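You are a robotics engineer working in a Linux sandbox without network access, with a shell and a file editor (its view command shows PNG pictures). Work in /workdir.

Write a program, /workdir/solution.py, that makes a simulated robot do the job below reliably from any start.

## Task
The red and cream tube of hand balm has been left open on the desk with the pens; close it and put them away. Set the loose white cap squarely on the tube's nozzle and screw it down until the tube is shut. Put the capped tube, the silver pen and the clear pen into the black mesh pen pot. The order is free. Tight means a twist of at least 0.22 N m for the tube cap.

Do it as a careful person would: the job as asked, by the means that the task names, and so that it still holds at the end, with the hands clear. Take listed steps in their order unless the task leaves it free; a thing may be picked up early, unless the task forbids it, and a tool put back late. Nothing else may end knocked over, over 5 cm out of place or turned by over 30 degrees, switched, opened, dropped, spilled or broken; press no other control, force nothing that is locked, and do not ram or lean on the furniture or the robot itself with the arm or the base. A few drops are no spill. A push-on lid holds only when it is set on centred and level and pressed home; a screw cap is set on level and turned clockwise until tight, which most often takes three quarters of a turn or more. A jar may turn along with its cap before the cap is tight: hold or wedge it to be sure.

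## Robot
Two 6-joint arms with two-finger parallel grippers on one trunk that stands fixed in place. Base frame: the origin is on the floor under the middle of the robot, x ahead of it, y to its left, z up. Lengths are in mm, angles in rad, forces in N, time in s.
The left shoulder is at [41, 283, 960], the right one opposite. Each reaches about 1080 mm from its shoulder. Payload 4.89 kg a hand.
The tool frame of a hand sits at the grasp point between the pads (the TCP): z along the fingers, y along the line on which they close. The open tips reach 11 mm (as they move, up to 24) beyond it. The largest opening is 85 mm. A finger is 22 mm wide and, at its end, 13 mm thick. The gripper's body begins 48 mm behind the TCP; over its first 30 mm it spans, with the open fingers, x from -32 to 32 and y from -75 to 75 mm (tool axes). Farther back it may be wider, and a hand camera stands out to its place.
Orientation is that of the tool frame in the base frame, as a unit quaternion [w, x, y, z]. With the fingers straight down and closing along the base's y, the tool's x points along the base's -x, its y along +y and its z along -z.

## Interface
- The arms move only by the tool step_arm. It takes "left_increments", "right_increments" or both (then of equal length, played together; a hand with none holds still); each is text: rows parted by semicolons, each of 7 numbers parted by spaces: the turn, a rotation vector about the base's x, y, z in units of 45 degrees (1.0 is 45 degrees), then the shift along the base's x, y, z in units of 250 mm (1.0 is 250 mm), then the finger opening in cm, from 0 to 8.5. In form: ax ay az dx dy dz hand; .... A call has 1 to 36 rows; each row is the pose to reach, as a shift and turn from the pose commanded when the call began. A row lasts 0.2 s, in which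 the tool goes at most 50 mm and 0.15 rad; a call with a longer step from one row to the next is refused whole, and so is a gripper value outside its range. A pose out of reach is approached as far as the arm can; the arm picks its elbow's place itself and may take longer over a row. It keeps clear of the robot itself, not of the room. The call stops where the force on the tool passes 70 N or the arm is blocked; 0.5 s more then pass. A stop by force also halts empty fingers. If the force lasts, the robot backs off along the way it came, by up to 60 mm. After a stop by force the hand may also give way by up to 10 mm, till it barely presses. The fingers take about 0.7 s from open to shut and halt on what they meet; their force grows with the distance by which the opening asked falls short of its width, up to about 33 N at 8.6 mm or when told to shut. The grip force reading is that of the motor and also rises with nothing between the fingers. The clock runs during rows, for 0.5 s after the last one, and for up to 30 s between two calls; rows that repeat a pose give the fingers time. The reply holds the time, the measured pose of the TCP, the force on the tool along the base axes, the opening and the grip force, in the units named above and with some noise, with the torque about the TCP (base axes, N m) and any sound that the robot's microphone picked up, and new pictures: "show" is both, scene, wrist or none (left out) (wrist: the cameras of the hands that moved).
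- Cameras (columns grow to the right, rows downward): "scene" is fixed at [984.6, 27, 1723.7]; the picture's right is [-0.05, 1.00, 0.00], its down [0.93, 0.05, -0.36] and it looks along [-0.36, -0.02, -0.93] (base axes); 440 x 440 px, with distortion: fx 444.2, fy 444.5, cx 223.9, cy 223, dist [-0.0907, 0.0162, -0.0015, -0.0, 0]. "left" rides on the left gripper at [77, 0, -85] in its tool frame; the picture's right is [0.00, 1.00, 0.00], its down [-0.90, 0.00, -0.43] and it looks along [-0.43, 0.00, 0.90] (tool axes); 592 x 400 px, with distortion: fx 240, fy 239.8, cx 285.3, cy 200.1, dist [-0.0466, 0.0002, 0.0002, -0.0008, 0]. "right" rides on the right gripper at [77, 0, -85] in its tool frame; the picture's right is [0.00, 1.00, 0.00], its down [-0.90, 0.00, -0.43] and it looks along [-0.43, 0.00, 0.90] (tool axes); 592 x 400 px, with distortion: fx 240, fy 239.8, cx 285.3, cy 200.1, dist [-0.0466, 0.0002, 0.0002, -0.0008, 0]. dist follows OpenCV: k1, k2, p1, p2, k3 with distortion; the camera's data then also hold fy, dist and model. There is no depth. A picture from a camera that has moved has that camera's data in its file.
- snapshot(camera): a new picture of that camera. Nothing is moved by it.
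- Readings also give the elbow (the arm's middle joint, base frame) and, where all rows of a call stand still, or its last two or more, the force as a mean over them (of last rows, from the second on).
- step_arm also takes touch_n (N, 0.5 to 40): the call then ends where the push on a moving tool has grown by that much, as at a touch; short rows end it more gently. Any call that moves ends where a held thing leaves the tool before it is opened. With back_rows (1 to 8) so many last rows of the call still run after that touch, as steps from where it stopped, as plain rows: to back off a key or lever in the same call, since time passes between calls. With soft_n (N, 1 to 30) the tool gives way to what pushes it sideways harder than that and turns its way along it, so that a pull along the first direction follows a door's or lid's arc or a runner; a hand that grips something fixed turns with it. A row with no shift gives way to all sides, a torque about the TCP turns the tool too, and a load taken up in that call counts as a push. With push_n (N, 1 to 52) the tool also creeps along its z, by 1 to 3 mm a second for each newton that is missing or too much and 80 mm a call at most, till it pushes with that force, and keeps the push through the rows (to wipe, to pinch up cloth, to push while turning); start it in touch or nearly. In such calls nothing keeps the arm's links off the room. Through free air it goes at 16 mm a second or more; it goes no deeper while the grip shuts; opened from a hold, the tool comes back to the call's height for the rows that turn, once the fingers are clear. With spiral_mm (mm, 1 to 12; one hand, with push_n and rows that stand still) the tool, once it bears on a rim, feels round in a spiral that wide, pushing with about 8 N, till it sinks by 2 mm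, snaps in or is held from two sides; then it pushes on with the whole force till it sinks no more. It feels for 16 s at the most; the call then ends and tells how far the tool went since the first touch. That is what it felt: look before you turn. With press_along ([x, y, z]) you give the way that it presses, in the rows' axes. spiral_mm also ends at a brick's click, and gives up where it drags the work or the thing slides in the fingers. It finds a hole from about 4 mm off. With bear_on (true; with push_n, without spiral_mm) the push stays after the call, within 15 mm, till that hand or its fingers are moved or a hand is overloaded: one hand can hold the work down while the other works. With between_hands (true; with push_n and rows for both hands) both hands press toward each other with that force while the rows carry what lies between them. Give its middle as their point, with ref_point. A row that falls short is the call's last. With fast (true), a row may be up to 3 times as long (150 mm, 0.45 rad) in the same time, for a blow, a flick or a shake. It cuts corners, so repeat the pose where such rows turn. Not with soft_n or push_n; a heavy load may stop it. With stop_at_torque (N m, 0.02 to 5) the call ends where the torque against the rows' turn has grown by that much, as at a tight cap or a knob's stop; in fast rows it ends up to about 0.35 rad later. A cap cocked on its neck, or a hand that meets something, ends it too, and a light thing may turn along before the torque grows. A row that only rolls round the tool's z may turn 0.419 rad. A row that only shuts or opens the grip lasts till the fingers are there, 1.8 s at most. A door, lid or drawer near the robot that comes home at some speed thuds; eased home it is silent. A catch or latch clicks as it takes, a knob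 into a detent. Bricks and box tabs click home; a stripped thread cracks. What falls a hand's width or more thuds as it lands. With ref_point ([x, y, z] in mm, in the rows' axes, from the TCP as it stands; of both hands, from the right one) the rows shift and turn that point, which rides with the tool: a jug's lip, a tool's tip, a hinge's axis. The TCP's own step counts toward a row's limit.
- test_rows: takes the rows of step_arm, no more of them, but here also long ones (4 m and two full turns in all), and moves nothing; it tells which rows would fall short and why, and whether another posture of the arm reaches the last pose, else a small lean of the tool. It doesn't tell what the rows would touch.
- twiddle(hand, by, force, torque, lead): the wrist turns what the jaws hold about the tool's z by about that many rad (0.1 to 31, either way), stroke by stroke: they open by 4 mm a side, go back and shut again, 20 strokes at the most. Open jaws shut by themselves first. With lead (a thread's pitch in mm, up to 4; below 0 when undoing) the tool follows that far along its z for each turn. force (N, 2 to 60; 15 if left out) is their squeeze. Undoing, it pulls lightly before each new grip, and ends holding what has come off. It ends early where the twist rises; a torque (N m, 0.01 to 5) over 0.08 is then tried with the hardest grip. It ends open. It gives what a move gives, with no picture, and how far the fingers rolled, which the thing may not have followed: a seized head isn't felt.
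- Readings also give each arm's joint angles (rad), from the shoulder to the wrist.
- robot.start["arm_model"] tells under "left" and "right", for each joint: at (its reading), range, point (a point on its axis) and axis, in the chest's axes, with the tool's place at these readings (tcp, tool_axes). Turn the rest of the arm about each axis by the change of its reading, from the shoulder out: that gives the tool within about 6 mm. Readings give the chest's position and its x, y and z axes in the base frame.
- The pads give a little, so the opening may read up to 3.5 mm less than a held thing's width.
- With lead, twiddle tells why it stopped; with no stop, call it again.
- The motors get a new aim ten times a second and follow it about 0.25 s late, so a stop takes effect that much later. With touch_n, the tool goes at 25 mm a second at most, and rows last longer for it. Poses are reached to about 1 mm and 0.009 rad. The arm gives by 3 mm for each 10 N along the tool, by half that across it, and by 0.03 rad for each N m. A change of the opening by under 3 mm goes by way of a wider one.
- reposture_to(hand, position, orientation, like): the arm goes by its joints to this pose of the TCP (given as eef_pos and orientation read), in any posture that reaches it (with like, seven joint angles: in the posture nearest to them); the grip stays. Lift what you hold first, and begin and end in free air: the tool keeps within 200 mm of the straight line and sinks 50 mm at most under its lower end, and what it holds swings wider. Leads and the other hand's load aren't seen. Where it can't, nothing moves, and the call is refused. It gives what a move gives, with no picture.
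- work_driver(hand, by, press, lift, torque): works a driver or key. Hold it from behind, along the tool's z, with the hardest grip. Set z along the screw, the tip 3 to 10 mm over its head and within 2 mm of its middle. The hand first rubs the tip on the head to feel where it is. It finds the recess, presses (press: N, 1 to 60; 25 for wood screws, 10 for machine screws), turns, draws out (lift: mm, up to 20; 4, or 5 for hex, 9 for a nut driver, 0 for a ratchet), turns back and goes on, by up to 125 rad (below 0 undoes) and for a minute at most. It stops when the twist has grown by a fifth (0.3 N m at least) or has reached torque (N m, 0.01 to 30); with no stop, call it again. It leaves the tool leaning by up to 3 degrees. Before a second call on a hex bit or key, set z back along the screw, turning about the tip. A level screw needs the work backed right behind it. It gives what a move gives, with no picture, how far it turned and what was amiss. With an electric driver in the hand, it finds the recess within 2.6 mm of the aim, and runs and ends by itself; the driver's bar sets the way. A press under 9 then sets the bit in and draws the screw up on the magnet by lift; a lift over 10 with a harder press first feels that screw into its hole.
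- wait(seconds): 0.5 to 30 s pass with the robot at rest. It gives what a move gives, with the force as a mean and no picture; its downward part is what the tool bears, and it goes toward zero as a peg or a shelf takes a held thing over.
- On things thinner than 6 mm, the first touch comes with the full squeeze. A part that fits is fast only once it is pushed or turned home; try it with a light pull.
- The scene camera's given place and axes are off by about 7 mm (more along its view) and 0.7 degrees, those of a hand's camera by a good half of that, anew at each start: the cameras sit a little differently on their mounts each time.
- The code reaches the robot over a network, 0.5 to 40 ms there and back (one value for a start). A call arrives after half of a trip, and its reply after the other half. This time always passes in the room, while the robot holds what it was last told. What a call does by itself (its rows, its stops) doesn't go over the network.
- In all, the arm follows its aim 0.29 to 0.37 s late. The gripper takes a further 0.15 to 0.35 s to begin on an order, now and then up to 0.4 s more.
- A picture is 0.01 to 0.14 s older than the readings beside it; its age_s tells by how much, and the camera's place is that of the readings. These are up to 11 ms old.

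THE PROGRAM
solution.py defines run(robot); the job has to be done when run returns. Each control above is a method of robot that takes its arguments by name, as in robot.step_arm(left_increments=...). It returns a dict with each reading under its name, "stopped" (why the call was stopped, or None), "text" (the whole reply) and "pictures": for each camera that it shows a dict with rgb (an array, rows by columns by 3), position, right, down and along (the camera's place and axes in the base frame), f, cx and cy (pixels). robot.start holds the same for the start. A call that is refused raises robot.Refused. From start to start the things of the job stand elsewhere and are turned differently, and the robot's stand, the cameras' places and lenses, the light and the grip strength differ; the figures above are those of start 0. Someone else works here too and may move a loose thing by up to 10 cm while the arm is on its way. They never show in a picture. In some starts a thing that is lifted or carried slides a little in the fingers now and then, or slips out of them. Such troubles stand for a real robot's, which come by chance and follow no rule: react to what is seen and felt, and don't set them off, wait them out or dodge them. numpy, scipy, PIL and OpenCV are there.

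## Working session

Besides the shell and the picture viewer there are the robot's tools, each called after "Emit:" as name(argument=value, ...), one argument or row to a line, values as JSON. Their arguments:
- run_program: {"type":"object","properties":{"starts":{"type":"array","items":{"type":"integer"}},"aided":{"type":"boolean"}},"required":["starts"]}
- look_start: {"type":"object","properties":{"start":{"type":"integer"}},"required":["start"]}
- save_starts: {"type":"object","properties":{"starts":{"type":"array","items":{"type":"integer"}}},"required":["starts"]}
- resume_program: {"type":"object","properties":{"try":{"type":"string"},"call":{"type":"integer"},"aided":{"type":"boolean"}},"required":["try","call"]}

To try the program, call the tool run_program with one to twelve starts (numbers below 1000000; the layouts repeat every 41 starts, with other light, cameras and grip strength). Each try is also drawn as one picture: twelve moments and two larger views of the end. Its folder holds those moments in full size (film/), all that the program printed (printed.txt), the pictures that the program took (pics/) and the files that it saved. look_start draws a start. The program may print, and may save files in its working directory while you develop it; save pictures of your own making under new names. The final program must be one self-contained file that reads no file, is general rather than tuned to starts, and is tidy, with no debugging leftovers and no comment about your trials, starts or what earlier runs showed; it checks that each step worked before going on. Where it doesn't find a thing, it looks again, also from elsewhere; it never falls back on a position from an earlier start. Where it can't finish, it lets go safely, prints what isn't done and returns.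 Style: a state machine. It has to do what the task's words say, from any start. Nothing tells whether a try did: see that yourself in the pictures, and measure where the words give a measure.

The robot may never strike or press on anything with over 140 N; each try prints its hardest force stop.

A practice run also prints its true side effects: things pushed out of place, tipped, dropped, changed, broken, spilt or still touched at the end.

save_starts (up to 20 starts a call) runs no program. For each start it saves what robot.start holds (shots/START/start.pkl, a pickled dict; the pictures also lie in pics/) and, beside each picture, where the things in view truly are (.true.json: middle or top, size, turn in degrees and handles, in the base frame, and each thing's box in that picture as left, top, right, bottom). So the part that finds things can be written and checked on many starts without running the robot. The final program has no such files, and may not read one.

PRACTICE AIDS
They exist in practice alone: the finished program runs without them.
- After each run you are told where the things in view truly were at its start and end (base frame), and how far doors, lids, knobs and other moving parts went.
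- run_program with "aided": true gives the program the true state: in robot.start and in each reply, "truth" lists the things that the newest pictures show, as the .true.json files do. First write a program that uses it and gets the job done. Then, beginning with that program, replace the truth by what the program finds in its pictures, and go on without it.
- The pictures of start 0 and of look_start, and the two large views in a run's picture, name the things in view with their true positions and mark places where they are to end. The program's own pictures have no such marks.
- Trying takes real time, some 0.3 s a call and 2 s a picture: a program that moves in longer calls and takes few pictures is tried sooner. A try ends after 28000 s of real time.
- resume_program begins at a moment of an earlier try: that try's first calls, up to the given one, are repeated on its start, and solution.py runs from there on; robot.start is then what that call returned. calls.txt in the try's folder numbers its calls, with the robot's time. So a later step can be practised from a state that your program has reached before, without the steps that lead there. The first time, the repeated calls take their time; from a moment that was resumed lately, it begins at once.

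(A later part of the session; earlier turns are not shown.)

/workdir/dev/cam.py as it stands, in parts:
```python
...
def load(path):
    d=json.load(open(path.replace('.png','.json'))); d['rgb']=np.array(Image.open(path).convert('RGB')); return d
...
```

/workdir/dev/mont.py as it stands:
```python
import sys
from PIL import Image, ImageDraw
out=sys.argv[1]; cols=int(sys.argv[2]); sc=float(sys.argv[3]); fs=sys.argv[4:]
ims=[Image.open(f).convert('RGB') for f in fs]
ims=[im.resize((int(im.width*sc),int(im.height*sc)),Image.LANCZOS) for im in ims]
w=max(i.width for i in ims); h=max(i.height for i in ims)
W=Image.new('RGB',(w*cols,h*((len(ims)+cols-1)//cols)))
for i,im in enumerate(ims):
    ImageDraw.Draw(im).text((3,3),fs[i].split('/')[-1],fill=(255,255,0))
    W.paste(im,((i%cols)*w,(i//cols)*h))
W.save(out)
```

```bash
cd /workdir; cat > dev/lib1.py <<'E'
import numpy as np, cv2, pickle
from scipy.spatial.transform import Rotation

X, Y, Z = np.eye(3)
DOWN = np.diag([-1., 1., -1.])
def unit(v):
    v = np.asarray(v, float); return v / np.linalg.norm(v)
def turn(axis, deg):
    return Rotation.from_rotvec(unit(axis) * np.radians(deg)).as_matrix()
def rotvec(R): return Rotation.from_matrix(R).as_rotvec()
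def frame(z, x):
    z = unit(z); x = unit(x - z * (x @ z)); return np.column_stack([x, np.cross(z, x), z])
def heading(deg): return np.array([np.cos(np.radians(deg)), np.sin(np.radians(deg)), 0.])

class Arm:
    A, B, D4, D5, D6 = 425., 392., 134., 100., 242.1
    def __init__(s, bot, name):
        s.bot, s.name = bot, name
        s.M = np.diag([1., 1. if name == 'left' else -1., 1.])
        s.base = np.array([60., 420., 960.])
        s.lo, s.hi = np.array([[-2.967, 2.967], [-1.658, 1.954], [.035, 2.862], [-1.15, 4.76], [-2.967, 2.967], [-3.054, 3.054]]).T
        s.sync()
        s.grip = 0. if s.read('grasp_force') > 8 else min(85., s.read('gripper_width'))
    def read(s, k): return s.bot.last[s.name + '_' + k]
    def pose(s):
        w, x, y, z = s.read('orientation')
        return np.array(s.read('eef_pos'), float), Rotation.from_quat([x, y, z, w]).as_matrix()
    def sync(s): s.p, s.R = s.pose()
    def ik(s, p, R):
        R = s.M @ R @ s.M; z = R[:, 2]
        W = s.M @ p - s.D6 * z - s.base
        q1 = -np.arctan2(W[1], W[0]) - np.arcsin(s.D4 / np.hypot(W[0], W[1]))
        u, n = np.array([np.cos(q1), -np.sin(q1), 0]), np.array([np.sin(q1), np.cos(q1), 0])
        q5 = np.arccos(np.clip(-z @ n, -1, 1)); phi = np.arctan2(-z @ u, -z[2])
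        e = u * np.cos(phi) - Z * np.sin(phi)
        w = W - s.D5 * e
        c = ((w @ u) ** 2 + w[2] ** 2 - s.A ** 2 - s.B ** 2) / (2 * s.A * s.B)
        if abs(c) > 1: return None
        q3 = np.arccos(c)
        q2 = np.arctan2(w @ u, w[2]) - np.arctan2(s.B * np.sin(q3), s.A + s.B * np.cos(q3))
        q6 = np.arctan2(R[:, 0] @ np.cross(z, e), -R[:, 0] @ e)
        return np.array([q1, q2, q3, q2 + q3 - phi, q5, q6])
    def fk(s, q):
        u, n = np.array([np.cos(q[0]), -np.sin(q[0]), 0]), np.array([np.sin(q[0]), np.cos(q[0]), 0])
        phi = q[1] + q[2] - q[3]
        e = u * np.cos(phi) - Z * np.sin(phi)
        z = np.sin(q[4]) * (-u * np.sin(phi) - Z * np.cos(phi)) - np.cos(q[4]) * n
        x = -np.cos(q[5]) * e + np.sin(q[5]) * np.cross(z, e)
        p = s.base + s.A * (u * np.sin(q[1]) + Z * np.cos(q[1])) + s.B * (u * np.sin(q[1] + q[2]) + Z * np.cos(q[1] + q[2])) - s.D4 * n + s.D5 * e + s.D6 * z
        return s.M @ p, s.M @ np.column_stack([x, np.cross(z, x), z]) @ s.M
    def path(s, p, R, step=45., spin=.13):
        q0, q1 = s.ik(s.p, s.R), s.ik(p, R)
        if q1 is None: raise RuntimeError('out of reach')
        n = 1
        while True:
            out = [(s.p + (p - s.p) * t, s.fk(q0 + (q1 - q0) * t)[1]) for t in np.arange(n + 1) / n]
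            need = max(max(np.linalg.norm(b[0] - a[0]) / step, np.linalg.norm(rotvec(b[1] @ a[1].T)) / spin) for a, b in zip(out, out[1:]))
            if need <= 1: return out[1:]
            n = max(n + 1, int(np.ceil(n * need)))
    def play(s, poses, **kw):
        for i in range(0, len(poses), 22):
            part = poses[i:i + 22]
            txt = '; '.join(' '.join('%.5f' % v for v in (*(rotvec(R @ s.R.T) / (np.pi / 4)), *((p - s.p) / 250), s.grip / 10)) for p, R in part)
            r = s.bot.call('step_arm', **{s.name + '_increments': txt}, **kw)
            if r['stopped']:
                s.sync(); return r['stopped']
            s.p, s.R = part[-1]
            if 'push_n' in kw: s.sync()
    def move(s, p=None, R=None, grip=None, rest=2, step=45., **kw):
        p = s.p if p is None else np.array(p, float); R = s.R if R is None else R
        if grip is not None: s.grip = grip
        st = s.play(s.path(p, R, step) + [(p, R)] * rest, **kw)
        s.show(p, R); return st
    def show(s, p=None, R=None):
        p1, R1 = s.pose(); p = s.p if p is None else p; R = s.R if R is None else R
        print(s.bot.n, s.name, np.round(p1, 1), 'err', np.round(p1 - p, 1), np.round(rotvec(R1 @ R.T), 3), 'F', s.read('wrist_force'), s.read('ft_torque'), 'w', s.read('gripper_width'), s.read('grasp_force'), 'stop', s.bot.last['stopped'])
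    def fingers(s, w): return s.move(grip=w, rest=3)

class Bot:
    def __init__(s, robot):
        s.r = robot; s.last = dict(robot.start); s.n = 0; s.k = 0
        s.left, s.right = Arm(s, 'left'), Arm(s, 'right')
    def call(s, name, **kw):
        r = getattr(s.r, name)(**kw); s.last.update(r); s.n += 1; s.reply = r; return r
    def snap(s, cam, name=None):
        r = s.r.snapshot(camera=cam); s.n += 1
        pic = r['pictures'][cam]; s.k += 1
        pickle.dump({'pic': pic, 'read': {k: v for k, v in s.last.items() if k not in ('pictures',)}, 'truth': r.get('truth')}, open(f'snap_{s.k:02d}_{name or cam}.pkl', 'wb'))
        s.truth = {t['name']: t for t in r.get('truth', [])}
        for k in ('hand balm tube', 'tube cap'):
            if k in s.truth: print('   truth', cam, {a: b for a, b in s.truth[k].items() if a not in ('box', 'size')})
        return pic
    def extra(s):
        print('   >>', [l for l in s.reply['text'].split('\n') if not l.startswith(('left_', 'right_', 'chest', 't:'))])
E
cat > dev/e2.py <<'E'
def run(robot):
    b = Bot(robot); L, Rr = b.left, b.right
    T = {t['name']: t for t in robot.start['truth']}
    tube = np.array(T['hand balm tube']['centre']); cap = tube + [-29, 87, 1]
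    # cap to the right hand's reach
    L.move([cap[0], cap[1], 850], DOWN, grip=45); b.snap('left')
    L.move([cap[0], cap[1], 790])
    L.move([cap[0], cap[1], 770], touch_n=4, rest=0); b.extra()
    L.move(L.p + 3 * Z); L.fingers(0); b.snap('left')
    z = L.p[2]; spot = np.array([710, 0, z])
    L.move(L.p + 10 * Z); L.move([710, 230, z + 10]); L.move(spot + 10 * Z); L.move(spot); L.fingers(45); L.move(spot + 80 * Z); b.snap('left')
    # tube
    a = np.array([-0.017, -np.cos(np.radians(8)), np.sin(np.radians(8))])
    Rg = frame(-np.cross(a, np.cross(Z, a)), a)
    g = tube + a * 8
    L.move(g - Rg[:, 2] * 90, Rg, grip=50); b.snap('left')
    L.move(g - Rg[:, 2] * 25); L.move(g - Rg[:, 2] * 8, touch_n=4, rest=0)
    L.move(L.p + 1.5 * Z); b.snap('left'); L.fingers(0); b.snap('left')
    L.move(L.p + 30 * Z); b.snap('left')
    L.move([760, 130, 930])
    Rh = frame(heading(-45), Z)
    print(L.ik(np.array([750, 80, 930.]), Rh))
    L.move([750, 80, 930], Rh); b.snap('left'); b.snap('scene')
    Rr.move([spot[0], spot[1] - 150, 1000], DOWN, grip=45); b.snap('right')
E
cat dev/lib1.py dev/e2.py > solution.py
```

```text
(no output)
```

Emit:
run_program(
  starts=[0],
  aided=true,
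)

```text
start 0: the program ran to its end; ended at 38 s after 30 calls; force stops 0; side effects: balm is still touched; picture: runs/004_start0/film.png
truly, at the start (base frame, mm): hand balm tube middle [799.0, 143.0, 759.0], turned -1.0 degrees; pen pot middle [724.0, -132.0, 802.0], turned 34.0 degrees; silver pen middle [827.0, 35.0, 758.0], turned -35.0 degrees; clear pen middle [932.0, 59.0, 758.0], turned 109.0 degrees
truly, at the end (base frame, mm): hand balm tube middle [762.0, 70.0, 919.0], turned 46.0 degrees; pen pot middle [724.0, -132.0, 802.0], turned 34.0 degrees; silver pen middle [827.0, 35.0, 758.0], turned -35.0 degrees; clear pen middle [932.0, 59.0, 758.0], turned 109.0 degrees; tube cap middle [710.0, -1.0, 760.0], turned -90.0 degrees; bench side speaker power button middle [972.0, -271.0, 968.0], slid to -0.0 (shut 0.0, open 2.0); sticky note pad middle [996.0, 218.0, 757.0], turned -87.0 degrees; volume knob middle [1046.0, 77.0, 778.0], turned to 0.0 degrees (shut 0.0, open 270.0); bench side speaker level knob middle [911.0, -412.0, 970.0], turned to 135.0 degrees (shut 0.0, open 270.0); usb adapter middle [1087.0, 104.0, 918.0], turned -98.0 degrees; mic gain knob middle [1045.0, 7.0, 780.0], turned to 0.0 degrees (shut 0.0, open 270.0); line gain knob middle [1044.0, -38.0, 780.0], turned to 0.0 degrees (shut 0.0, open 270.0); jack adapter middle [1089.0, 177.0, 919.0], turned -40.0 degrees; grey laptop lid middle [807.0, -400.0, 770.0], turned to -0.0 degrees (shut 0.0, open 105.0); grey laptop middle [808.0, -401.0, 759.0], turned -147.0 degrees; cable clip middle [1072.0, 264.0, 905.0], turned -65.0 degrees
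truly, parts that move: laptop second ctrl key slides from 0 (shut) to 1 (open) mm: -0 at the start, -0 to -0 on the way, -0 at the end; laptop fn key slides from 0 (shut) to 1 (open) mm: -0 at the start, -0 to -0 on the way, -0 at the end; laptop second shift key slides from 0 (shut) to 1 (open) mm: -0 at the start, -0 to -0 on the way, -0 at the end; laptop second alt key slides from 0 (shut) to 1 (open) mm: -0 at the start, -0 to -0 on the way, -0 at the end; laptop enter key slides from 0 (shut) to 1 (open) mm: -0 at the start, -0 to -0 on the way, -0 at the end; laptop slash key slides from 0 (shut) to 1 (open) mm: -0 at the start, -0 to -0 on the way, -0 at the end; laptop full stop key slides from 0 (shut) to 1 (open) mm: -0 at the start, -0 to -0 on the way, -0 at the end; laptop quote key slides from 0 (shut) to 1 (open) mm: -0 at the start, -0 to -0 on the way, -0 at the end
-0.03] w 50.2 0.0 stop stopped in row 1 (left hand): the force on the tool changed by as much as was asked; the commanded pose now lies on the row's line, as far along as the tool got
19 left [799.  135.1 776.1] err [ 0.3  0.1 -0.5] [-0.001  0.001 -0.   ] F [-1.4, 0.1, 0.5] [-0.04, 0.01, 0.04] w 50.2 0.0 stop None
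   truth left {'name': 'hand balm tube', 'centre': [799.0, 143.0, 759.0], 'yaw': -1.0, 'tilt': 82, 'foot_top_z': [742.0, 777.0]}
   truth left {'name': 'tube cap', 'centre': [710.0, -1.0, 760.0], 'yaw': -90.0, 'tilt': 0, 'foot_top_z': [753.0, 768.0]}
21 left [799.1 135.1 777.8] err [0.4 0.1 1.2] [0. 0. 0.] F [0.0, 0.9, 2.9] [0.02, 0.02, 0.02] w 29.2 32.8 stop None
   truth left {'name': 'hand balm tube', 'centre': [799.0, 142.0, 759.0], 'yaw': -1.0, 'tilt': 82, 'foot_top_z': [742.0, 777.0]}
   truth left {'name': 'tube cap', 'centre': [710.0, -1.0, 760.0], 'yaw': -90.0, 'tilt': 0, 'foot_top_z': [753.0, 768.0]}
23 left [798.1 134.1 805.7] err [-0.6 -0.9 -0.9] [0. 0. 0.] F [0.6, -0.3, -0.7] [0.01, -0.04, 0.01] w 29.2 32.9 stop None
   truth left {'name': 'hand balm tube', 'centre': [798.0, 141.0, 787.0], 'yaw': -1.0, 'tilt': 82, 'foot_top_z': [770.0, 804.0]}
   truth left {'name': 'tube cap', 'centre': [710.0, -1.0, 760.0], 'yaw': -90.0, 'tilt': 0, 'foot_top_z': [753.0, 768.0]}
25 left [761.1 130.7 929.5] err [ 1.1  0.7 -0.5] [0. 0. 0.] F [0.8, 0.1, -0.8] [0.02, 0.01, -0.01] w 29.2 32.6 stop None
[0.06642611 1.01497445 1.68413947 4.26991025 0.85182427 3.14159265]
26 left [749.9  82.  930.1] err [-0.1  2.   0.1] [0.061 0.014 0.01 ] F [-0.8, 0.1, -0.7] [0.0, 0.03, -0.04] w 29.2 32.8 stop None
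   truth left {'name': 'hand balm tube', 'centre': [762.0, 70.0, 919.0], 'yaw': 46.0, 'tilt': 4, 'foot_top_z': [876.0, 963.0]}
   truth left {'name': 'tube cap', 'centre': [710.0, -1.0, 760.0], 'yaw': -90.0, 'tilt': 0, 'foot_top_z': [753.0, 768.0]}
   truth scene {'name': 'hand balm tube', 'centre': [762.0, 70.0, 919.0], 'yaw': 46.0, 'tilt': 4, 'foot_top_z': [876.0, 963.0]}
   truth scene {'name': 'tube cap', 'centre': [710.0, -1.0, 760.0], 'yaw': -90.0, 'tilt': 0, 'foot_top_z': [753.0, 768.0]}
29 right [ 708.9 -146.9  998.9] err [-1.1  3.1 -1.1] [0. 0. 0.] F [-0.2, 0.3, 0.0] [0.01, 0.02, 0.01] w 45.2 0.1 stop None
   truth right {'name': 'hand balm tube', 'centre': [762.0, 70.0, 919.0], 'yaw': 46.0, 'tilt': 4, 'foot_top_z': [876.0, 963.0]}
   truth right {'name': 'tube cap', 'centre': [710.0, -1.0, 760.0], 'yaw': -90.0, 'tilt': 0, 'foot_top_z': [753.0, 768.0]}
```

```bash
cd /workdir; head -20 runs/004_start0/printed.txt | cut -c1-330; cd runs/004_start0/pics; ls *.png | tr '\n' ' '; python3 ../../../dev/mont.py /workdir/pics/a.png 3 1 $(ls *.png | grep -v '^000' | tail -9)
```

```text
1 left [769.8 230.7 849.3] err [-0.2  0.7 -0.7] [0. 0. 0.] F [0.0, -0.7, 0.4] [0.01, 0.0, -0.02] w 45.3 0.0 stop None
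   truth left {'name': 'hand balm tube', 'centre': [799.0, 143.0, 759.0], 'yaw': -1.0, 'tilt': 82, 'foot_top_z': [742.0, 777.0]}
   truth left {'name': 'tube cap', 'centre': [770.0, 230.0, 760.0], 'yaw': -90.0, 'tilt': 0, 'foot_top_z': [753.0, 768.0]}
3 left [770.8 232.5 789.9] err [ 0.8  2.5 -0.1] [0. 0. 0.] F [0.0, 0.3, -0.4] [0.03, -0.02, 0.02] w 45.3 0.0 stop None
4 left [770.5 232.4 774.7] err [0.5 2.4 4.7] [0. 0. 0.] F [-0.3, 0.9, 1.2] [-0.02, -0.01, -0.02] w 45.3 0.0 stop stopped in row 1 (left hand): the force on the tool changed by as much as was asked; the commanded pose now lies on the row's line, as far along as the tool got
   >> ["left joints allow a turn about the tool's z of: [3.142, -2.967]", "stopped in row 1 (left hand): the force on the tool changed by as much as was asked; the commanded pose now lies on the row's line, as far along as the tool got"]
5 left [770.5 232.1 777.7] err [ 0.  -0.3  0. ] [0. 0. 0.] F [0.3, 0.2, 0.4] [-0.02, 0.02, -0.03] w 45.3 0.1 stop None
6 left [770.5 232.1 777.7] err [ 0.  -0.3  0. ] [0. 0. 0.] F [-0.6, 0.2, 0.2] [-0.01, 0.0, 0.0] w 24.1 32.4 stop None
   truth left {'name': 'hand balm tube', 'centre': [799.0, 143.0, 759.0], 'yaw': -1.0, 'tilt': 82, 'foot_top_z': [742.0, 777.0]}
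   truth left {'name': 'tube cap', 'centre': [770.0, 232.0, 761.0], 'yaw': -90.0, 'tilt': 0, 'foot_top_z': [753.0, 768.0]}
8 left [770.6 231.6 788.1] err [ 0.1 -0.8  0.4] [0. 0. 0.] F [-0.6, 0.0, 0.3] [-0.02, 0.01, 0.03] w 24.1 33.3 stop None
9 left [709.1 227.6 787.4] err [-0.9 -2.4 -0.3] [0. 0. 0.] F [0.6, -0.3, 0.5] [-0.03, -0.02, 0.01] w 24.1 32.7 stop None
10 left [ 7.113e+02 -4.000e-01  7.890e+02] err [ 1.3 -0.4  1.3] [0. 0. 0.] F [-0.2, -1.7, -0.6] [0.0, -0.03, -0.03] w 24.1 32.6 stop None
11 left [ 7.103e+02 -2.000e-01  7.797e+02] err [ 0.3 -0.2  2. ] [0. 0. 0.] F [-0.1, 0.0, 0.7] [-0.01, 0.01, 0.01] w 24.1 32.6 stop None
12 left [ 7.103e+02 -2.000e-01  7.798e+02] err [ 0.3 -0.2  2.1] [0. 0. 0.] F [-0.9, -0.5, 0.2] [-0.02, -0.01, 0.0] w 45.6 0.0 stop None
13 left [710.4  -3.  858.7] err [ 0.4 -3.   1. ] [0. 0. 0.] F [-0.4, -0.1, -0.7] [-0.01, 0.01, 0.03] w 45.6 0.0 stop None
   truth left {'name': 'hand balm tube', 'centre': [799.0, 143.0, 759.0], 'yaw': -1.0, 'tilt': 82, 'foot_top_z': [742.0, 777.0]}
   truth left {'name': 'tube cap', 'centre': [710.0, -1.0, 760.0], 'yaw': -90.0, 'tilt': 0, 'foot_top_z': [753.0, 768.0]}
15 left [798.2 144.6 849.5] err [-0.9 -3.   0.3] [ 0.001  0.001 -0.004] F [-1.3, 0.3, -0.6] [-0.01, -0.02, -0.01] w 50.2 0.1 stop None
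   truth left {'name': 'hand balm tube', 'centre': [799.0, 143.0, 759.0], 'yaw': -1.0, 'tilt': 82, 'foot_top_z': [742.0, 777.0]}
000_left.png 000_right.png 000_scene.png 002_left.png 008_left.png 017_left.png 020_left.png 024_left.png 027_left.png 029_left.png 033_left.png 034_scene.png 036_right.png 
```

View /workdir/pics/a.png

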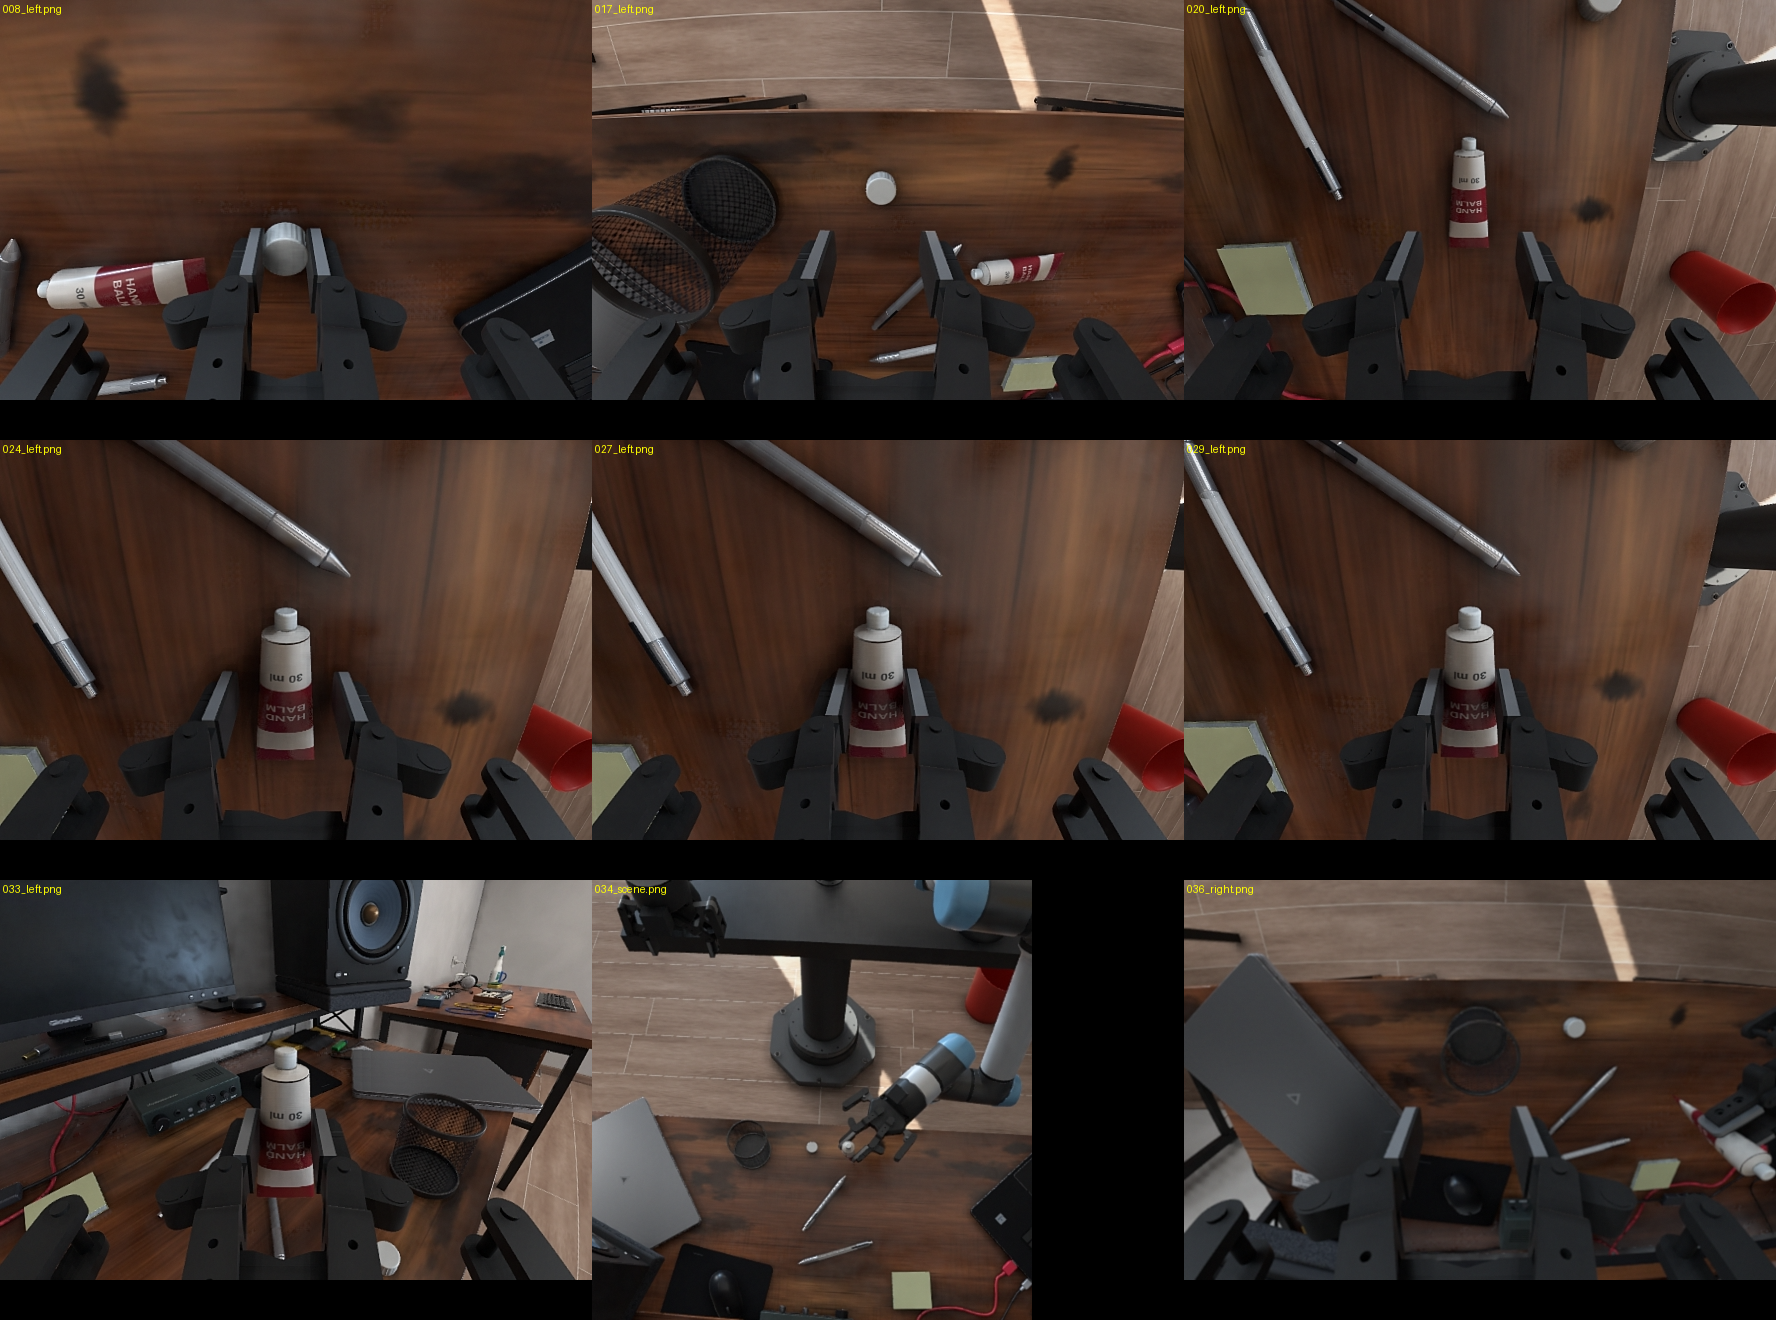

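```bash
cd /workdir; cat >> dev/lib1.py <<'E'
def settle(A, p, R=None, tol=.4):
    p = np.array(p, float)
    for i in range(3):
        e = p - A.pose()[0]
        if np.linalg.norm(e) < tol: break
        A.play([(A.p + e, A.R)] * 2); A.show(p)
    A.p = A.pose()[0]
E
cat > dev/e3.py <<'E'
def run(robot):
    b = Bot(robot); L, Rr = b.left, b.right
    T = {t['name']: t for t in robot.start['truth']}
    tube = np.array(T['hand balm tube']['centre']); cap = tube + [-29, 87, 1]
    L.move([cap[0], cap[1], 850], DOWN, grip=45)
    L.move([cap[0], cap[1], 790]); settle(L, [cap[0], cap[1], 790])
    L.move([cap[0], cap[1], 770], touch_n=4, rest=0)
    L.move(L.p + 3 * Z); L.fingers(0)
    z = L.p[2]; spot = np.array([710, 0, z])
    L.move(L.p + 10 * Z); L.move([710, 230, z + 10]); L.move(spot + 10 * Z); L.move(spot - Z); L.fingers(45); L.move(spot + 80 * Z)
    # tube
    a = np.array([-0.017, -np.cos(np.radians(8)), np.sin(np.radians(8))])
    R0 = frame(-np.cross(a, np.cross(Z, a)), a)
    Rg = R0 @ turn(Y, 15)
    print(Rg, L.ik(tube + 15 * Z, Rg))
    g = tube + a * 8
    L.move(g - Rg[:, 2] * 90, Rg, grip=50); b.snap('left')
    L.move(g - Rg[:, 2] * 35); settle(L, g - Rg[:, 2] * 35); L.move(g - Rg[:, 2] * 8, touch_n=4, rest=0)
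    L.move(L.p + 2.5 * Z); L.fingers(0); b.snap('left')
    p, R = L.pose(); rel = R.T @ (tube - p); print('rel', rel)
    L.move(L.p + 30 * Z)
    L.move([760, 130, 980])
    Rh = frame(heading(-50), Z) @ turn(Y, 15)
    print(L.ik(L.p, L.R), L.ik(np.array([750, 80, 980.]), Rh))
    L.move([750, 80, 980], Rh); b.snap('left')
    Rr.move([spot[0], spot[1] - 150, 1000], DOWN, grip=45)
    Rr.move([spot[0], spot[1] - 20, 900])
    b.snap('right'); b.snap('scene')
E
cat dev/lib1.py dev/e3.py > solution.py; cat > dev/t2.py <<'E'
exec(open('lib1.py').read())
import pickle
class R: start=pickle.load(open('../shots/0/start.pkl','rb'))
b=Bot(R); L=b.left
for az in (-30,-50,-65):
  for pit in (-10,10,15,20):
    print(az,pit,L.ik(np.array([750,80,980.]),frame(heading(az),Z)@turn(Y,pit)).round(2))
a = np.array([-0.017, -np.cos(np.radians(8)), np.sin(np.radians(8))])
R0 = frame(-np.cross(a, np.cross(Z, a)), a)
print(L.ik(np.array([800,140,780.]),R0@turn(Y,15)))
E
cd dev; python3 t2.py
```

```text
-30 -10 [0.17 0.78 1.84 4.   1.23 3.08]
-30 10 [ 0.17  1.    1.68  4.43  1.23 -3.08]
-30 15 [ 0.18  1.05  1.62  4.52  1.24 -3.05]
-30 20 [ 0.18  1.1   1.55  4.6   1.25 -3.02]
-50 -10 [0.04 0.8  1.77 3.89 0.76 2.95]
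-50 10 [ 0.04  1.04  1.56  4.42  0.76 -2.95]
-50 15 [ 0.05  1.09  1.5   4.53  0.78 -2.87]
-50 20 [ 0.06  1.14  1.43  4.62  0.82 -2.79]
-65 -10 [-0.02  0.83  1.67  3.67  0.45  2.77]
-65 10 [-0.02  1.11  1.35  4.44  0.45 -2.77]
-65 15 [-0.01  1.16  1.28  4.58  0.5  -2.62]
-65 20 [-0.    1.2   1.2   4.69  0.55 -2.51]
[0.06880043 0.89536173 1.28697758 2.20424261 1.16995654 1.62688114]
```

```bash
cd /workdir; python3 - <<'E'
s=open('dev/lib1.py').read()
s=s.replace("def ik(s, p, R):\n        R = s.M","def ik(s, p, R, flip=None):\n        flip = s.read('joint angles')[5] < 0 if flip is None else flip\n        R = s.M")
s=s.replace("phi = np.arctan2(-z @ u, -z[2])\n","phi = np.arctan2(-z @ u, -z[2])\n        if flip: q5, phi = -q5, np.arctan2(z @ u, z[2])\n")
s=s.replace("    def show(s,","""    def repost(s, p, R, flip):
        q = s.ik(p, R, flip); x, y, z, w = Rotation.from_matrix(R).as_quat()
        s.bot.call('reposture_to', hand=s.name, position=list(map(float, p)), orientation=[w, x, y, z], like=[*q[:2], 0., *q[2:]])
        s.p, s.R = np.array(p, float), R; s.show(); print(q, s.read('joint angles')); s.bot.extra()
    def show(s,""")
open('dev/lib1.py','w').write(s)
s=open('dev/e3.py').read()
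s=s.replace("turn(Y, 15)","turn(Y, 8)").replace("L.move([760, 130, 980])","L.move([760, 130, 900])")
s=s.replace("L.move([750, 80, 980], Rh)","L.repost(np.array([760, 110, 870.]), Rh, True)")
s=s.replace("    Rr.move([spot[0], spot[1] - 150","""    Rr.move([spot[0], spot[1] - 150""")
s=s.replace("    b.snap('right'); b.snap('scene')\n","""    b.snap('right'); b.snap('scene')
    Rr.move([600, -60, 1000], frame(heading(75) - .2 * Z, -Z)); b.snap('right')
    Rr.move([700, 130, 1040], DOWN); b.snap('right'); b.snap('left')
    Rr.move([spot[0], spot[1] - 20, 900])
""")
open('dev/e3.py','w').write(s)
E
cat dev/lib1.py dev/e3.py > solution.py
```

```text
(no output)
```

Emit:
run_program(
  starts=[0],
  aided=true,
)

```text
start 0: the program crashed; ended at 36 s after 25 calls; force stops 0; side effects: balm is still touched; picture: runs/005_start0/film.png
truly, at the start (base frame, mm): hand balm tube middle [799.0, 143.0, 759.0], turned -1.0 degrees; pen pot middle [724.0, -132.0, 802.0], turned 34.0 degrees; silver pen middle [827.0, 35.0, 758.0], turned -35.0 degrees; clear pen middle [932.0, 59.0, 758.0], turned 109.0 degrees
truly, at the end (base frame, mm): hand balm tube middle [760.0, 132.0, 879.0], turned -1.0 degrees; pen pot middle [724.0, -132.0, 802.0], turned 34.0 degrees; silver pen middle [827.0, 35.0, 758.0], turned -35.0 degrees; clear pen middle [932.0, 59.0, 758.0], turned 109.0 degrees; tube cap middle [710.0, -1.0, 760.0], turned -90.0 degrees; clear pen button middle [907.0, 133.0, 758.0], slid to -0.0 (shut 0.0, open 4.0); sticky note pad middle [996.0, 218.0, 757.0], turned -87.0 degrees; volume knob middle [1046.0, 77.0, 778.0], turned to 0.0 degrees (shut 0.0, open 270.0); usb adapter middle [1087.0, 104.0, 918.0], turned -98.0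 degrees; mic gain knob middle [1045.0, 7.0, 780.0], turned to 0.0 degrees (shut 0.0, open 270.0); line gain knob middle [1044.0, -38.0, 780.0], turned to 0.0 degrees (shut 0.0, open 270.0); red video plug middle [946.0, 421.0, 760.0], turned 42.0 degrees; audio interface middle [1102.0, 10.0, 777.0], turned -92.0 degrees; laptop second ctrl key middle [878.0, 469.0, 766.0], slid to -0.0 (shut 0.0, open 1.0); usb hub middle [1070.0, 311.0, 759.0], turned -93.0 degrees; interface lead middle [1140.0, 137.0, 784.0]
truly, parts that move: laptop second ctrl key slides from 0 (shut) to 1 (open) mm: -0 at the start, -0 to -0 on the way, -0 at the end; laptop fn key slides from 0 (shut) to 1 (open) mm: -0 at the start, -0 to -0 on the way, -0 at the end; laptop second shift key slides from 0 (shut) to 1 (open) mm: -0 at the start, -0 to -0 on the way, -0 at the end; laptop second alt key slides from 0 (shut) to 1 (open) mm: -0 at the start, -0 to -0 on the way, -0 at the end; laptop enter key slides from 0 (shut) to 1 (open) mm: -0 at the start, -0 to -0 on the way, -0 at the end; laptop slash key slides from 0 (shut) to 1 (open) mm: -0 at the start, -0 to -0 on the way, -0 at the end; laptop full stop key slides from 0 (shut) to 1 (open) mm: -0 at the start, -0 to -0 on the way, -0 at the end; laptop quote key slides from 0 (shut) to 1 (open) mm: -0 at the start, -0 to -0 on the way, -0 at the end
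-0.   ] F [0.5, 0.0, 0.2] [0.0, -0.04, 0.01] w 50.4 0.2 stop None
18 left [798.3 144.1 793.4] err [-0.7 -0.6 -0.4] [ 0.001  0.    -0.   ] F [-0.7, -0.3, 0.3] [-0.03, -0.03, 0.02] w 50.4 0.1 stop None
19 left [799.1 139.9 776.1] err [0.2 2.6 8.3] [ 0.001  0.    -0.   ] F [-0.4, 0.4, 1.0] [0.01, 0.03, 0.0] w 50.8 0.4 stop stopped in row 1 (left hand): the force on the tool changed by as much as was asked; the commanded pose now lies on the row's line, as far along as the tool got
20 left [799.  140.  778.2] err [-0.1  0.1 -0.4] [0. 0. 0.] F [0.2, 0.1, 0.3] [-0.01, -0.01, -0.02] w 50.3 0.1 stop None
21 left [799.1 140.2 778.8] err [0.  0.3 0.2] [-0.001 -0.001  0.   ] F [-1.1, -1.3, 2.4] [0.01, 0.01, -0.01] w 29.2 33.2 stop None
   truth left {'name': 'hand balm tube', 'centre': [799.0, 143.0, 759.0], 'yaw': -1.0, 'tilt': 82, 'foot_top_z': [742.0, 777.0]}
   truth left {'name': 'tube cap', 'centre': [710.0, -1.0, 760.0], 'yaw': -90.0, 'tilt': 0, 'foot_top_z': [753.0, 768.0]}
rel [-8.1531486   0.16669918 18.25892602]
23 left [799.2 140.2 809. ] err [0.1 0.3 0.4] [-0.001 -0.001  0.   ] F [0.1, -0.4, -0.2] [-0.02, 0.01, -0.02] w 29.2 32.5 stop None
24 left [759.7 129.2 898.9] err [-0.3 -0.8 -1.1] [-0.001 -0.001  0.   ] F [0.1, 0.5, -0.3] [0.02, 0.0, -0.02] w 29.2 32.6 stop None
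[0.12548901 0.67774027 1.31718947 2.02534032 1.29422452 1.68337559] [ 0.0414587   1.01390924  1.5876759   4.37795776  0.75019598 -2.99021422]
Traceback (most recent call last):
  File "solution.py", line 132, in run
    L.repost(np.array([760, 110, 870.]), Rh, True); b.snap('left')
    ~~~~~~~~^^^^^^^^^^^^^^^^^^^^^^^^^^^^^^^^^^^^^^
  File "solution.py", line 78, in repost
    s.bot.call('reposture_to', hand=s.name, position=list(map(float, p)), orientation=[w, x, y, z], like=[*q[:2], 0., *q[2:]])
    ~~~~~~~~~~^^^^^^^^^^^^^^^^^^^^^^^^^^^^^^^^^^^^^^^^^^^^^^^^^^^^^^^^^^^^^^^^^^^^^^^^^^^^^^^^^^^^^^^^^^^^^^^^^^^^^^^^^^^^^^^^
  File "solution.py", line 90, in call
    r = getattr(s.r, name)(**kw); s.last.update(r); s.n += 1; s.reply = r; return r
Refused: it found no way there; nothing moved
```

```bash
cd /workdir; cat > dev/t2.py <<'E'
exec(open('lib1.py').read())
import pickle
np.set_printoptions(suppress=True,linewidth=150)
class R: start=pickle.load(open('../shots/0/start.pkl','rb'))
b=Bot(R); L=b.left
q0=np.array([0.12548901,0.67774027,1.31718947,2.02534032,1.29422452,1.68337559])
Rh=frame(heading(-50),Z)@turn(Y,8)
q1=L.ik(np.array([760,110,870.]),Rh,True); print(q1)
for t in np.linspace(0,1,9):
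    p,Rr=L.fk(q0+(q1-q0)*t); print(p.round(),Rr[:,2].round(2),Rr[:,0].round(2))
for az in (-30,-60,-70):
    print(az,L.ik(np.array([760,110,870.]),frame(heading(az),Z)@turn(Y,8),True))
E
cd dev; python3 t2.py
```

```text
[-0.01404517  0.79213885  1.75414508  1.19431351 -0.69593526  0.16904305]
[760. 130. 900.] [-0.01 -0.27 -0.96] [-0.02 -0.96  0.27]
[714.  92. 880.] [-0.18 -0.49 -0.86] [-0.1  -0.86  0.51]
[679.  59. 879.] [-0.28 -0.68 -0.68] [-0.1  -0.68  0.72]
[660.  34. 890.] [-0.31 -0.83 -0.46] [-0.06 -0.46  0.88]
[659.  21. 905.] [-0.23 -0.94 -0.23] [-0.02 -0.23  0.97]
[675.  20. 916.] [-0.08 -1.   -0.03] [-0.   -0.03  1.  ]
[702.  35. 917.] [ 0.15 -0.98  0.11] [-0.02  0.1   0.99]
[734.  65. 902.] [ 0.4  -0.9   0.17] [-0.06  0.15  0.99]
[760. 110. 870.] [ 0.64 -0.76  0.14] [-0.09  0.11  0.99]
-30 [ 0.11181579  0.75436644  1.83898423  1.17472915 -1.16325986  0.06070953]
-60 [-0.05480502  0.82585141  1.6839284   1.24055725 -0.4876595   0.26818178]
-70 [-0.08027742  0.86546614  1.62093542  1.40235256 -0.30210984  0.46783839]
```

```bash
cd /workdir; tail -3 runs/005_start0/calls.txt; cat > dev/e4.py <<'E'
def run(robot):
    b = Bot(robot); L, Rr = b.left, b.right
    spot = np.array([710, 0, 778.])
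    Rh = frame(heading(-50), Z) @ turn(Y, 8)
    for p in ([760, 110, 870.], [760, 110, 900.], [740, 110, 950.], [700, 110, 1050.]):
        try:
            L.repost(np.array(p), Rh, True); print('ok', p); break
        except robot.Refused as e: print(p, e)
    else:
        L.move([720, 130, 1020])
        for p in ([760, 110, 870.], [740, 110, 950.], [700, 110, 1050.]):
            try:
                L.repost(np.array(p), Rh, True); print('ok2', p); break
            except robot.Refused as e: print(p, e)
    b.snap('left'); b.snap('scene')
E
cat dev/lib1.py dev/e4.py > solution.py
```

```text
22 32.9 s snapshot
23 34.1 s step_arm
24 35.8 s step_arm
```

Emit:
resume_program(
  try="runs/005_start0",
  call=24,
  aided=true,
)

```text
start 0: the program ran to its end; ended at 38 s after 10 calls; force stops 0; side effects: balm is still touched; picture: runs/006_start0/film.png
truly, at the start (base frame, mm): hand balm tube middle [799.0, 143.0, 759.0], turned -1.0 degrees; pen pot middle [724.0, -132.0, 802.0], turned 34.0 degrees; silver pen middle [827.0, 35.0, 758.0], turned -35.0 degrees; clear pen middle [932.0, 59.0, 758.0], turned 109.0 degrees
truly, at the end (base frame, mm): hand balm tube middle [718.0, 133.0, 1000.0], turned -1.0 degrees; pen pot middle [724.0, -132.0, 802.0], turned 34.0 degrees; silver pen middle [827.0, 35.0, 758.0], turned -35.0 degrees; clear pen middle [932.0, 59.0, 758.0], turned 109.0 degrees; tube cap middle [710.0, -1.0, 760.0], turned -90.0 degrees; usb adapter middle [1087.0, 104.0, 918.0], turned -98.0 degrees; sticky note pad middle [996.0, 218.0, 757.0], turned -87.0 degrees; cable clip middle [1072.0, 264.0, 905.0], turned -65.0 degrees; volume knob middle [1046.0, 77.0, 778.0], turned to 0.0 degrees (shut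 0.0, open 270.0); monitor screen middle [1128.0, 136.0, 1082.0], turned to -0.0 degrees (shut 0.0, open 16.0); mic gain knob middle [1045.0, 7.0, 780.0], turned to 0.0 degrees (shut 0.0, open 270.0); phantom power button middle [1050.0, 27.0, 776.0], slid to -0.0 (shut 0.0, open 2.0); line gain knob middle [1044.0, -38.0, 780.0], turned to 0.0 degrees (shut 0.0, open 270.0)
truly, parts that move: laptop second ctrl key slides from 0 (shut) to 1 (open) mm: -0 at the start, -0 to -0 on the way, -0 at the end; laptop fn key slides from 0 (shut) to 1 (open) mm: -0 at the start, -0 to -0 on the way, -0 at the end; laptop second shift key slides from 0 (shut) to 1 (open) mm: -0 at the start, -0 to -0 on the way, -0 at the end; laptop second alt key slides from 0 (shut) to 1 (open) mm: -0 at the start, -0 to -0 on the way, -0 at the end; laptop enter key slides from 0 (shut) to 1 (open) mm: -0 at the start, -0 to -0 on the way, -0 at the end; laptop slash key slides from 0 (shut) to 1 (open) mm: -0 at the start, -0 to -0 on the way, -0 at the end; laptop full stop key slides from 0 (shut) to 1 (open) mm: -0 at the start, -0 to -0 on the way, -0 at the end; laptop quote key slides from 0 (shut) to 1 (open) mm: -0 at the start, -0 to -0 on the way, -0 at the end
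[760, 110, 870.0] it found no way there; nothing moved
[760, 110, 900.0] it found no way there; nothing moved
[740, 110, 950.0] it found no way there; nothing moved
[700, 110, 1050.0] it found no way there; nothing moved
1 left [ 717.6  130.  1019.5] err [-2.4  0.  -0.5] [-0.001  0.002  0.003] F [0.0, 0.3, -0.8] [0.03, -0.02, 0.02] w 28.8 32.9 stop None
[760, 110, 870.0] it found no way there; nothing moved
[740, 110, 950.0] it found no way there; nothing moved
[700, 110, 1050.0] it found no way there; nothing moved
   truth left {'name': 'hand balm tube', 'centre': [718.0, 133.0, 1000.0], 'yaw': -1.0, 'tilt': 82, 'foot_top_z': [983.0, 1018.0]}
   truth left {'name': 'tube cap', 'centre': [710.0, -1.0, 760.0], 'yaw': -90.0, 'tilt': 0, 'foot_top_z': [753.0, 768.0]}
   truth scene {'name': 'hand balm tube', 'centre': [718.0, 133.0, 1000.0], 'yaw': -1.0, 'tilt': 82, 'foot_top_z': [983.0, 1017.0]}
   truth scene {'name': 'tube cap', 'centre': [710.0, -1.0, 760.0], 'yaw': -90.0, 'tilt': 0, 'foot_top_z': [753.0, 768.0]}
```

```bash
cd /workdir; cat > dev/e4.py <<'E'
def run(robot):
    b = Bot(robot); L, Rr = b.left, b.right
    def tryit(label, p, R, flip):
        try:
            L.repost(np.array(p, float), R, flip); print('ok', label); return True
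        except robot.Refused as e: print(label, e)
    tryit('same', L.p + 30 * Z, L.R, False)
    q = np.array([0.0, 0.72, 1.55, 1.55, 0.25, .9])
    p, R = L.fk(q); print(p)
    L.move(p, R); print(L.read('joint angles'))
    q[4] = -.25
    p, R = L.fk(q); print(p)
    if not tryit('flip', p, R, True):
        poses = []
        for a in np.linspace(.25, -.25, 8)[1:]:
            q[4] = a; poses.append(L.fk(q))
        L.play(poses + poses[-1:] * 2); L.show(); print(L.read('joint angles'))
    Rh = frame(heading(-50), Z) @ turn(Y, 8)
    L.move([760, 110, 900], Rh); print(L.read('joint angles'))
    b.snap('left'); b.snap('scene')
E
cat dev/lib1.py dev/e4.py > solution.py; cd dev; cat > t2.py <<'E'
exec(open('lib1.py').read())
import pickle
np.set_printoptions(suppress=True,linewidth=150)
class R: start=pickle.load(open('../shots/0/start.pkl','rb'))
b=Bot(R); L=b.left
for a in (.25,0,-.25): print(L.fk(np.array([0.0, 0.72, 1.55, 1.55, a, .9])))
E
python3 t2.py
```

```text
(array([675.94336685,  51.4263027 , 916.2539368 ]), array([[ 0.03312666, -0.98604756, -0.16313438],
       [-0.19379818,  0.15378877, -0.96891242],
       [ 0.98048197,  0.06371198, -0.18599971]]))
(array([715.43819989,  43.9       , 961.28446755]), array([[ 0.04918382, -0.99878974,  0.        ],
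       [ 0.        ,  0.        , -1.        ],
       [ 0.99878974,  0.04918382,  0.        ]]))
(array([ 754.93303293,   51.4263027 , 1006.31499831]), array([[ 0.03312666, -0.98604756,  0.16313438],
       [ 0.19379818, -0.15378877, -0.96891242],
       [ 0.98048197,  0.06371198,  0.18599971]]))
```

Emit:
resume_program(
  try="runs/005_start0",
  call=24,
  aided=true,
)

```text
start 0: the program ran to its end; ended at 44 s after 6 calls; force stops 0; side effects: balm is still touched; picture: runs/007_start0/film.png
truly, at the start (base frame, mm): hand balm tube middle [799.0, 143.0, 759.0], turned -1.0 degrees; pen pot middle [724.0, -132.0, 802.0], turned 34.0 degrees; silver pen middle [827.0, 35.0, 758.0], turned -35.0 degrees; clear pen middle [932.0, 59.0, 758.0], turned 109.0 degrees
truly, at the end (base frame, mm): hand balm tube middle [772.0, 97.0, 894.0], turned 40.0 degrees; pen pot middle [724.0, -132.0, 802.0], turned 34.0 degrees; silver pen middle [827.0, 35.0, 758.0], turned -35.0 degrees; clear pen middle [932.0, 59.0, 758.0], turned 109.0 degrees; tube cap middle [710.0, -1.0, 760.0], turned -90.0 degrees; clear pen button middle [907.0, 133.0, 758.0], slid to -0.0 (shut 0.0, open 4.0); sticky note pad middle [996.0, 218.0, 757.0], turned -87.0 degrees; volume knob middle [1046.0, 77.0, 778.0], turned to 0.0 degrees (shut 0.0, open 270.0); mic gain knob middle [1045.0, 7.0, 780.0], turned to 0.0 degrees (shut 0.0, open 270.0); usb adapter middle [1087.0, 104.0, 918.0], turned -98.0 degrees; jack adapter middle [1089.0, 177.0, 919.0], turned -40.0 degrees; line gain knob middle [1044.0, -38.0, 780.0], turned to 0.0 degrees (shut 0.0, open 270.0); audio interface middle [1102.0, 10.0, 777.0], turned -92.0 degrees; red video plug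 middle [946.0, 421.0, 760.0], turned 42.0 degrees; usb hub middle [1070.0, 311.0, 759.0], turned -93.0 degrees; mouse click button middle [1048.0, -130.0, 780.0], slid to -0.0 (shut 0.0, open 1.0)
truly, parts that move: clear pen button slides from 0 (shut) to 4 (open) mm: -0 at the start, -0 to -0 on the way, -0 at the end; silver pen button slides from 0 (shut) to 4 (open) mm: -0 at the start, -0 to -0 on the way, -0 at the end; volume knob turns from 0 (shut) to 270 (open) degrees: 0 at the start, 0 to 0 on the way, 0 at the end; mic gain knob turns from 0 (shut) to 270 (open) degrees: 0 at the start, 0 to 0 on the way, 0 at the end; line gain knob turns from 0 (shut) to 270 (open) degrees: 0 at the start, 0 to 0 on the way, 0 at the end; laptop second ctrl key slides from 0 (shut) to 1 (open) mm: -0 at the start, -0 to -0 on the way, -0 at the end; mouse click button slides from 0 (shut) to 1 (open) mm: -0 at the start, -0 to -0 on the way, -0 at the end; bench side speaker power button slides from 0 (shut) to 2 (open) mm: -0 at the start, -0 to -0 on the way, -0 at the end
1 left [760.  128.9 929. ] err [ 0.1 -0.4 -0.2] [0. 0. 0.] F [0.0, 0.3, -0.8] [0.01, -0.02, -0.01] w 28.8 33.3 stop None
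[0.1274042  0.65124878 1.28153601 1.96275897 1.29719853 1.68091458] [0.127, 0.651, 0.0, 1.281, 1.962, 1.299, 1.682]
   >> []
ok same
[675.94336685  51.4263027  916.2539368 ]
2 left [676.3  52.1 916.3] err [0.4 0.7 0. ] [-0.004 -0.001 -0.   ] F [0.0, 1.0, -0.6] [-0.03, -0.01, -0.01] w 28.8 32.8 stop None
[0.0, 0.723, 0.0, 1.546, 1.538, 0.25, 0.888]
[ 754.93303293   51.4263027  1006.31499831]
3 left [ 754.9   51.6 1006.5] err [-0.   0.2  0.2] [ 0.001 -0.004 -0.002] F [-0.6, 0.5, -1.3] [0.0, 0.05, -0.01] w 28.8 33.0 stop None
[ 2.77555756e-17  7.20000000e-01  1.55000000e+00  1.55000000e+00
 -2.50000000e-01  9.00000000e-01] [0.0, 0.721, 0.0, 1.552, 1.564, -0.25, 0.906]
   >> []
ok flip
4 left [759.6 111.3 899.4] err [-0.4  1.3 -0.6] [-0.006 -0.001 -0.002] F [-0.1, 0.1, -0.3] [-0.01, 0.04, 0.04] w 28.8 33.4 stop None
[-0.016, 0.737, 0.0, 1.759, 1.152, -0.695, 0.178]
   truth left {'name': 'hand balm tube', 'centre': [772.0, 97.0, 894.0], 'yaw': 40.0, 'tilt': 0, 'foot_top_z': [852.0, 937.0]}
   truth left {'name': 'tube cap', 'centre': [710.0, -1.0, 760.0], 'yaw': -90.0, 'tilt': 0, 'foot_top_z': [753.0, 768.0]}
   truth scene {'name': 'hand balm tube', 'centre': [772.0, 97.0, 894.0], 'yaw': 40.0, 'tilt': 0, 'foot_top_z': [852.0, 937.0]}
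   truth scene {'name': 'tube cap', 'centre': [710.0, -1.0, 760.0], 'yaw': -90.0, 'tilt': 0, 'foot_top_z': [753.0, 768.0]}
```

```bash
cd /workdir; tail -4 runs/007_start0/calls.txt; cat > dev/e5.py <<'E'
def run(robot):
    b = Bot(robot); L, Rr = b.left, b.right
    spot = np.array([710, -1, 778.])
    L.move([760, 110, 870])
    Rr.move([600, -100, 1050], DOWN, grip=45)
    Rr.move([600, -10, 930], frame(heading(40) - .35 * Z, -Z) @ turn(Z, 30)); b.snap('right')
    Rr.move([720, 130, 1060], DOWN); b.snap('right'); b.snap('left')
    Rr.move([spot[0], spot[1], 950])
    Rr.move(spot + 15 * Z); settle(Rr, spot + 15 * Z); b.snap('right')
    Rr.move(spot + 1.5 * Z); Rr.fingers(0); b.snap('right')
    Rr.move(spot + 170 * Z)
    b.snap('left'); t = np.array(b.truth['hand balm tube']['centre']); top = t + 42.5 * Z
    c = np.array(b.truth['tube cap']['centre']); p, R = Rr.pose(); print('cap rel', R.T @ (c - p))
    Rt = frame(-Z, heading(-50 - 90))
    Rr.move(top + 55 * Z, Rt); settle(Rr, top + 55 * Z); b.snap('right'); b.snap('left')
    Rr.move(top + 33 * Z); settle(Rr, top + 33 * Z); b.snap('right'); b.snap('left')
E
cat dev/lib1.py dev/e5.py > solution.py
```

```text
27 41.5 s reposture_to
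28 43.6 s step_arm
29 43.6 s snapshot
30 43.6 s snapshot
```

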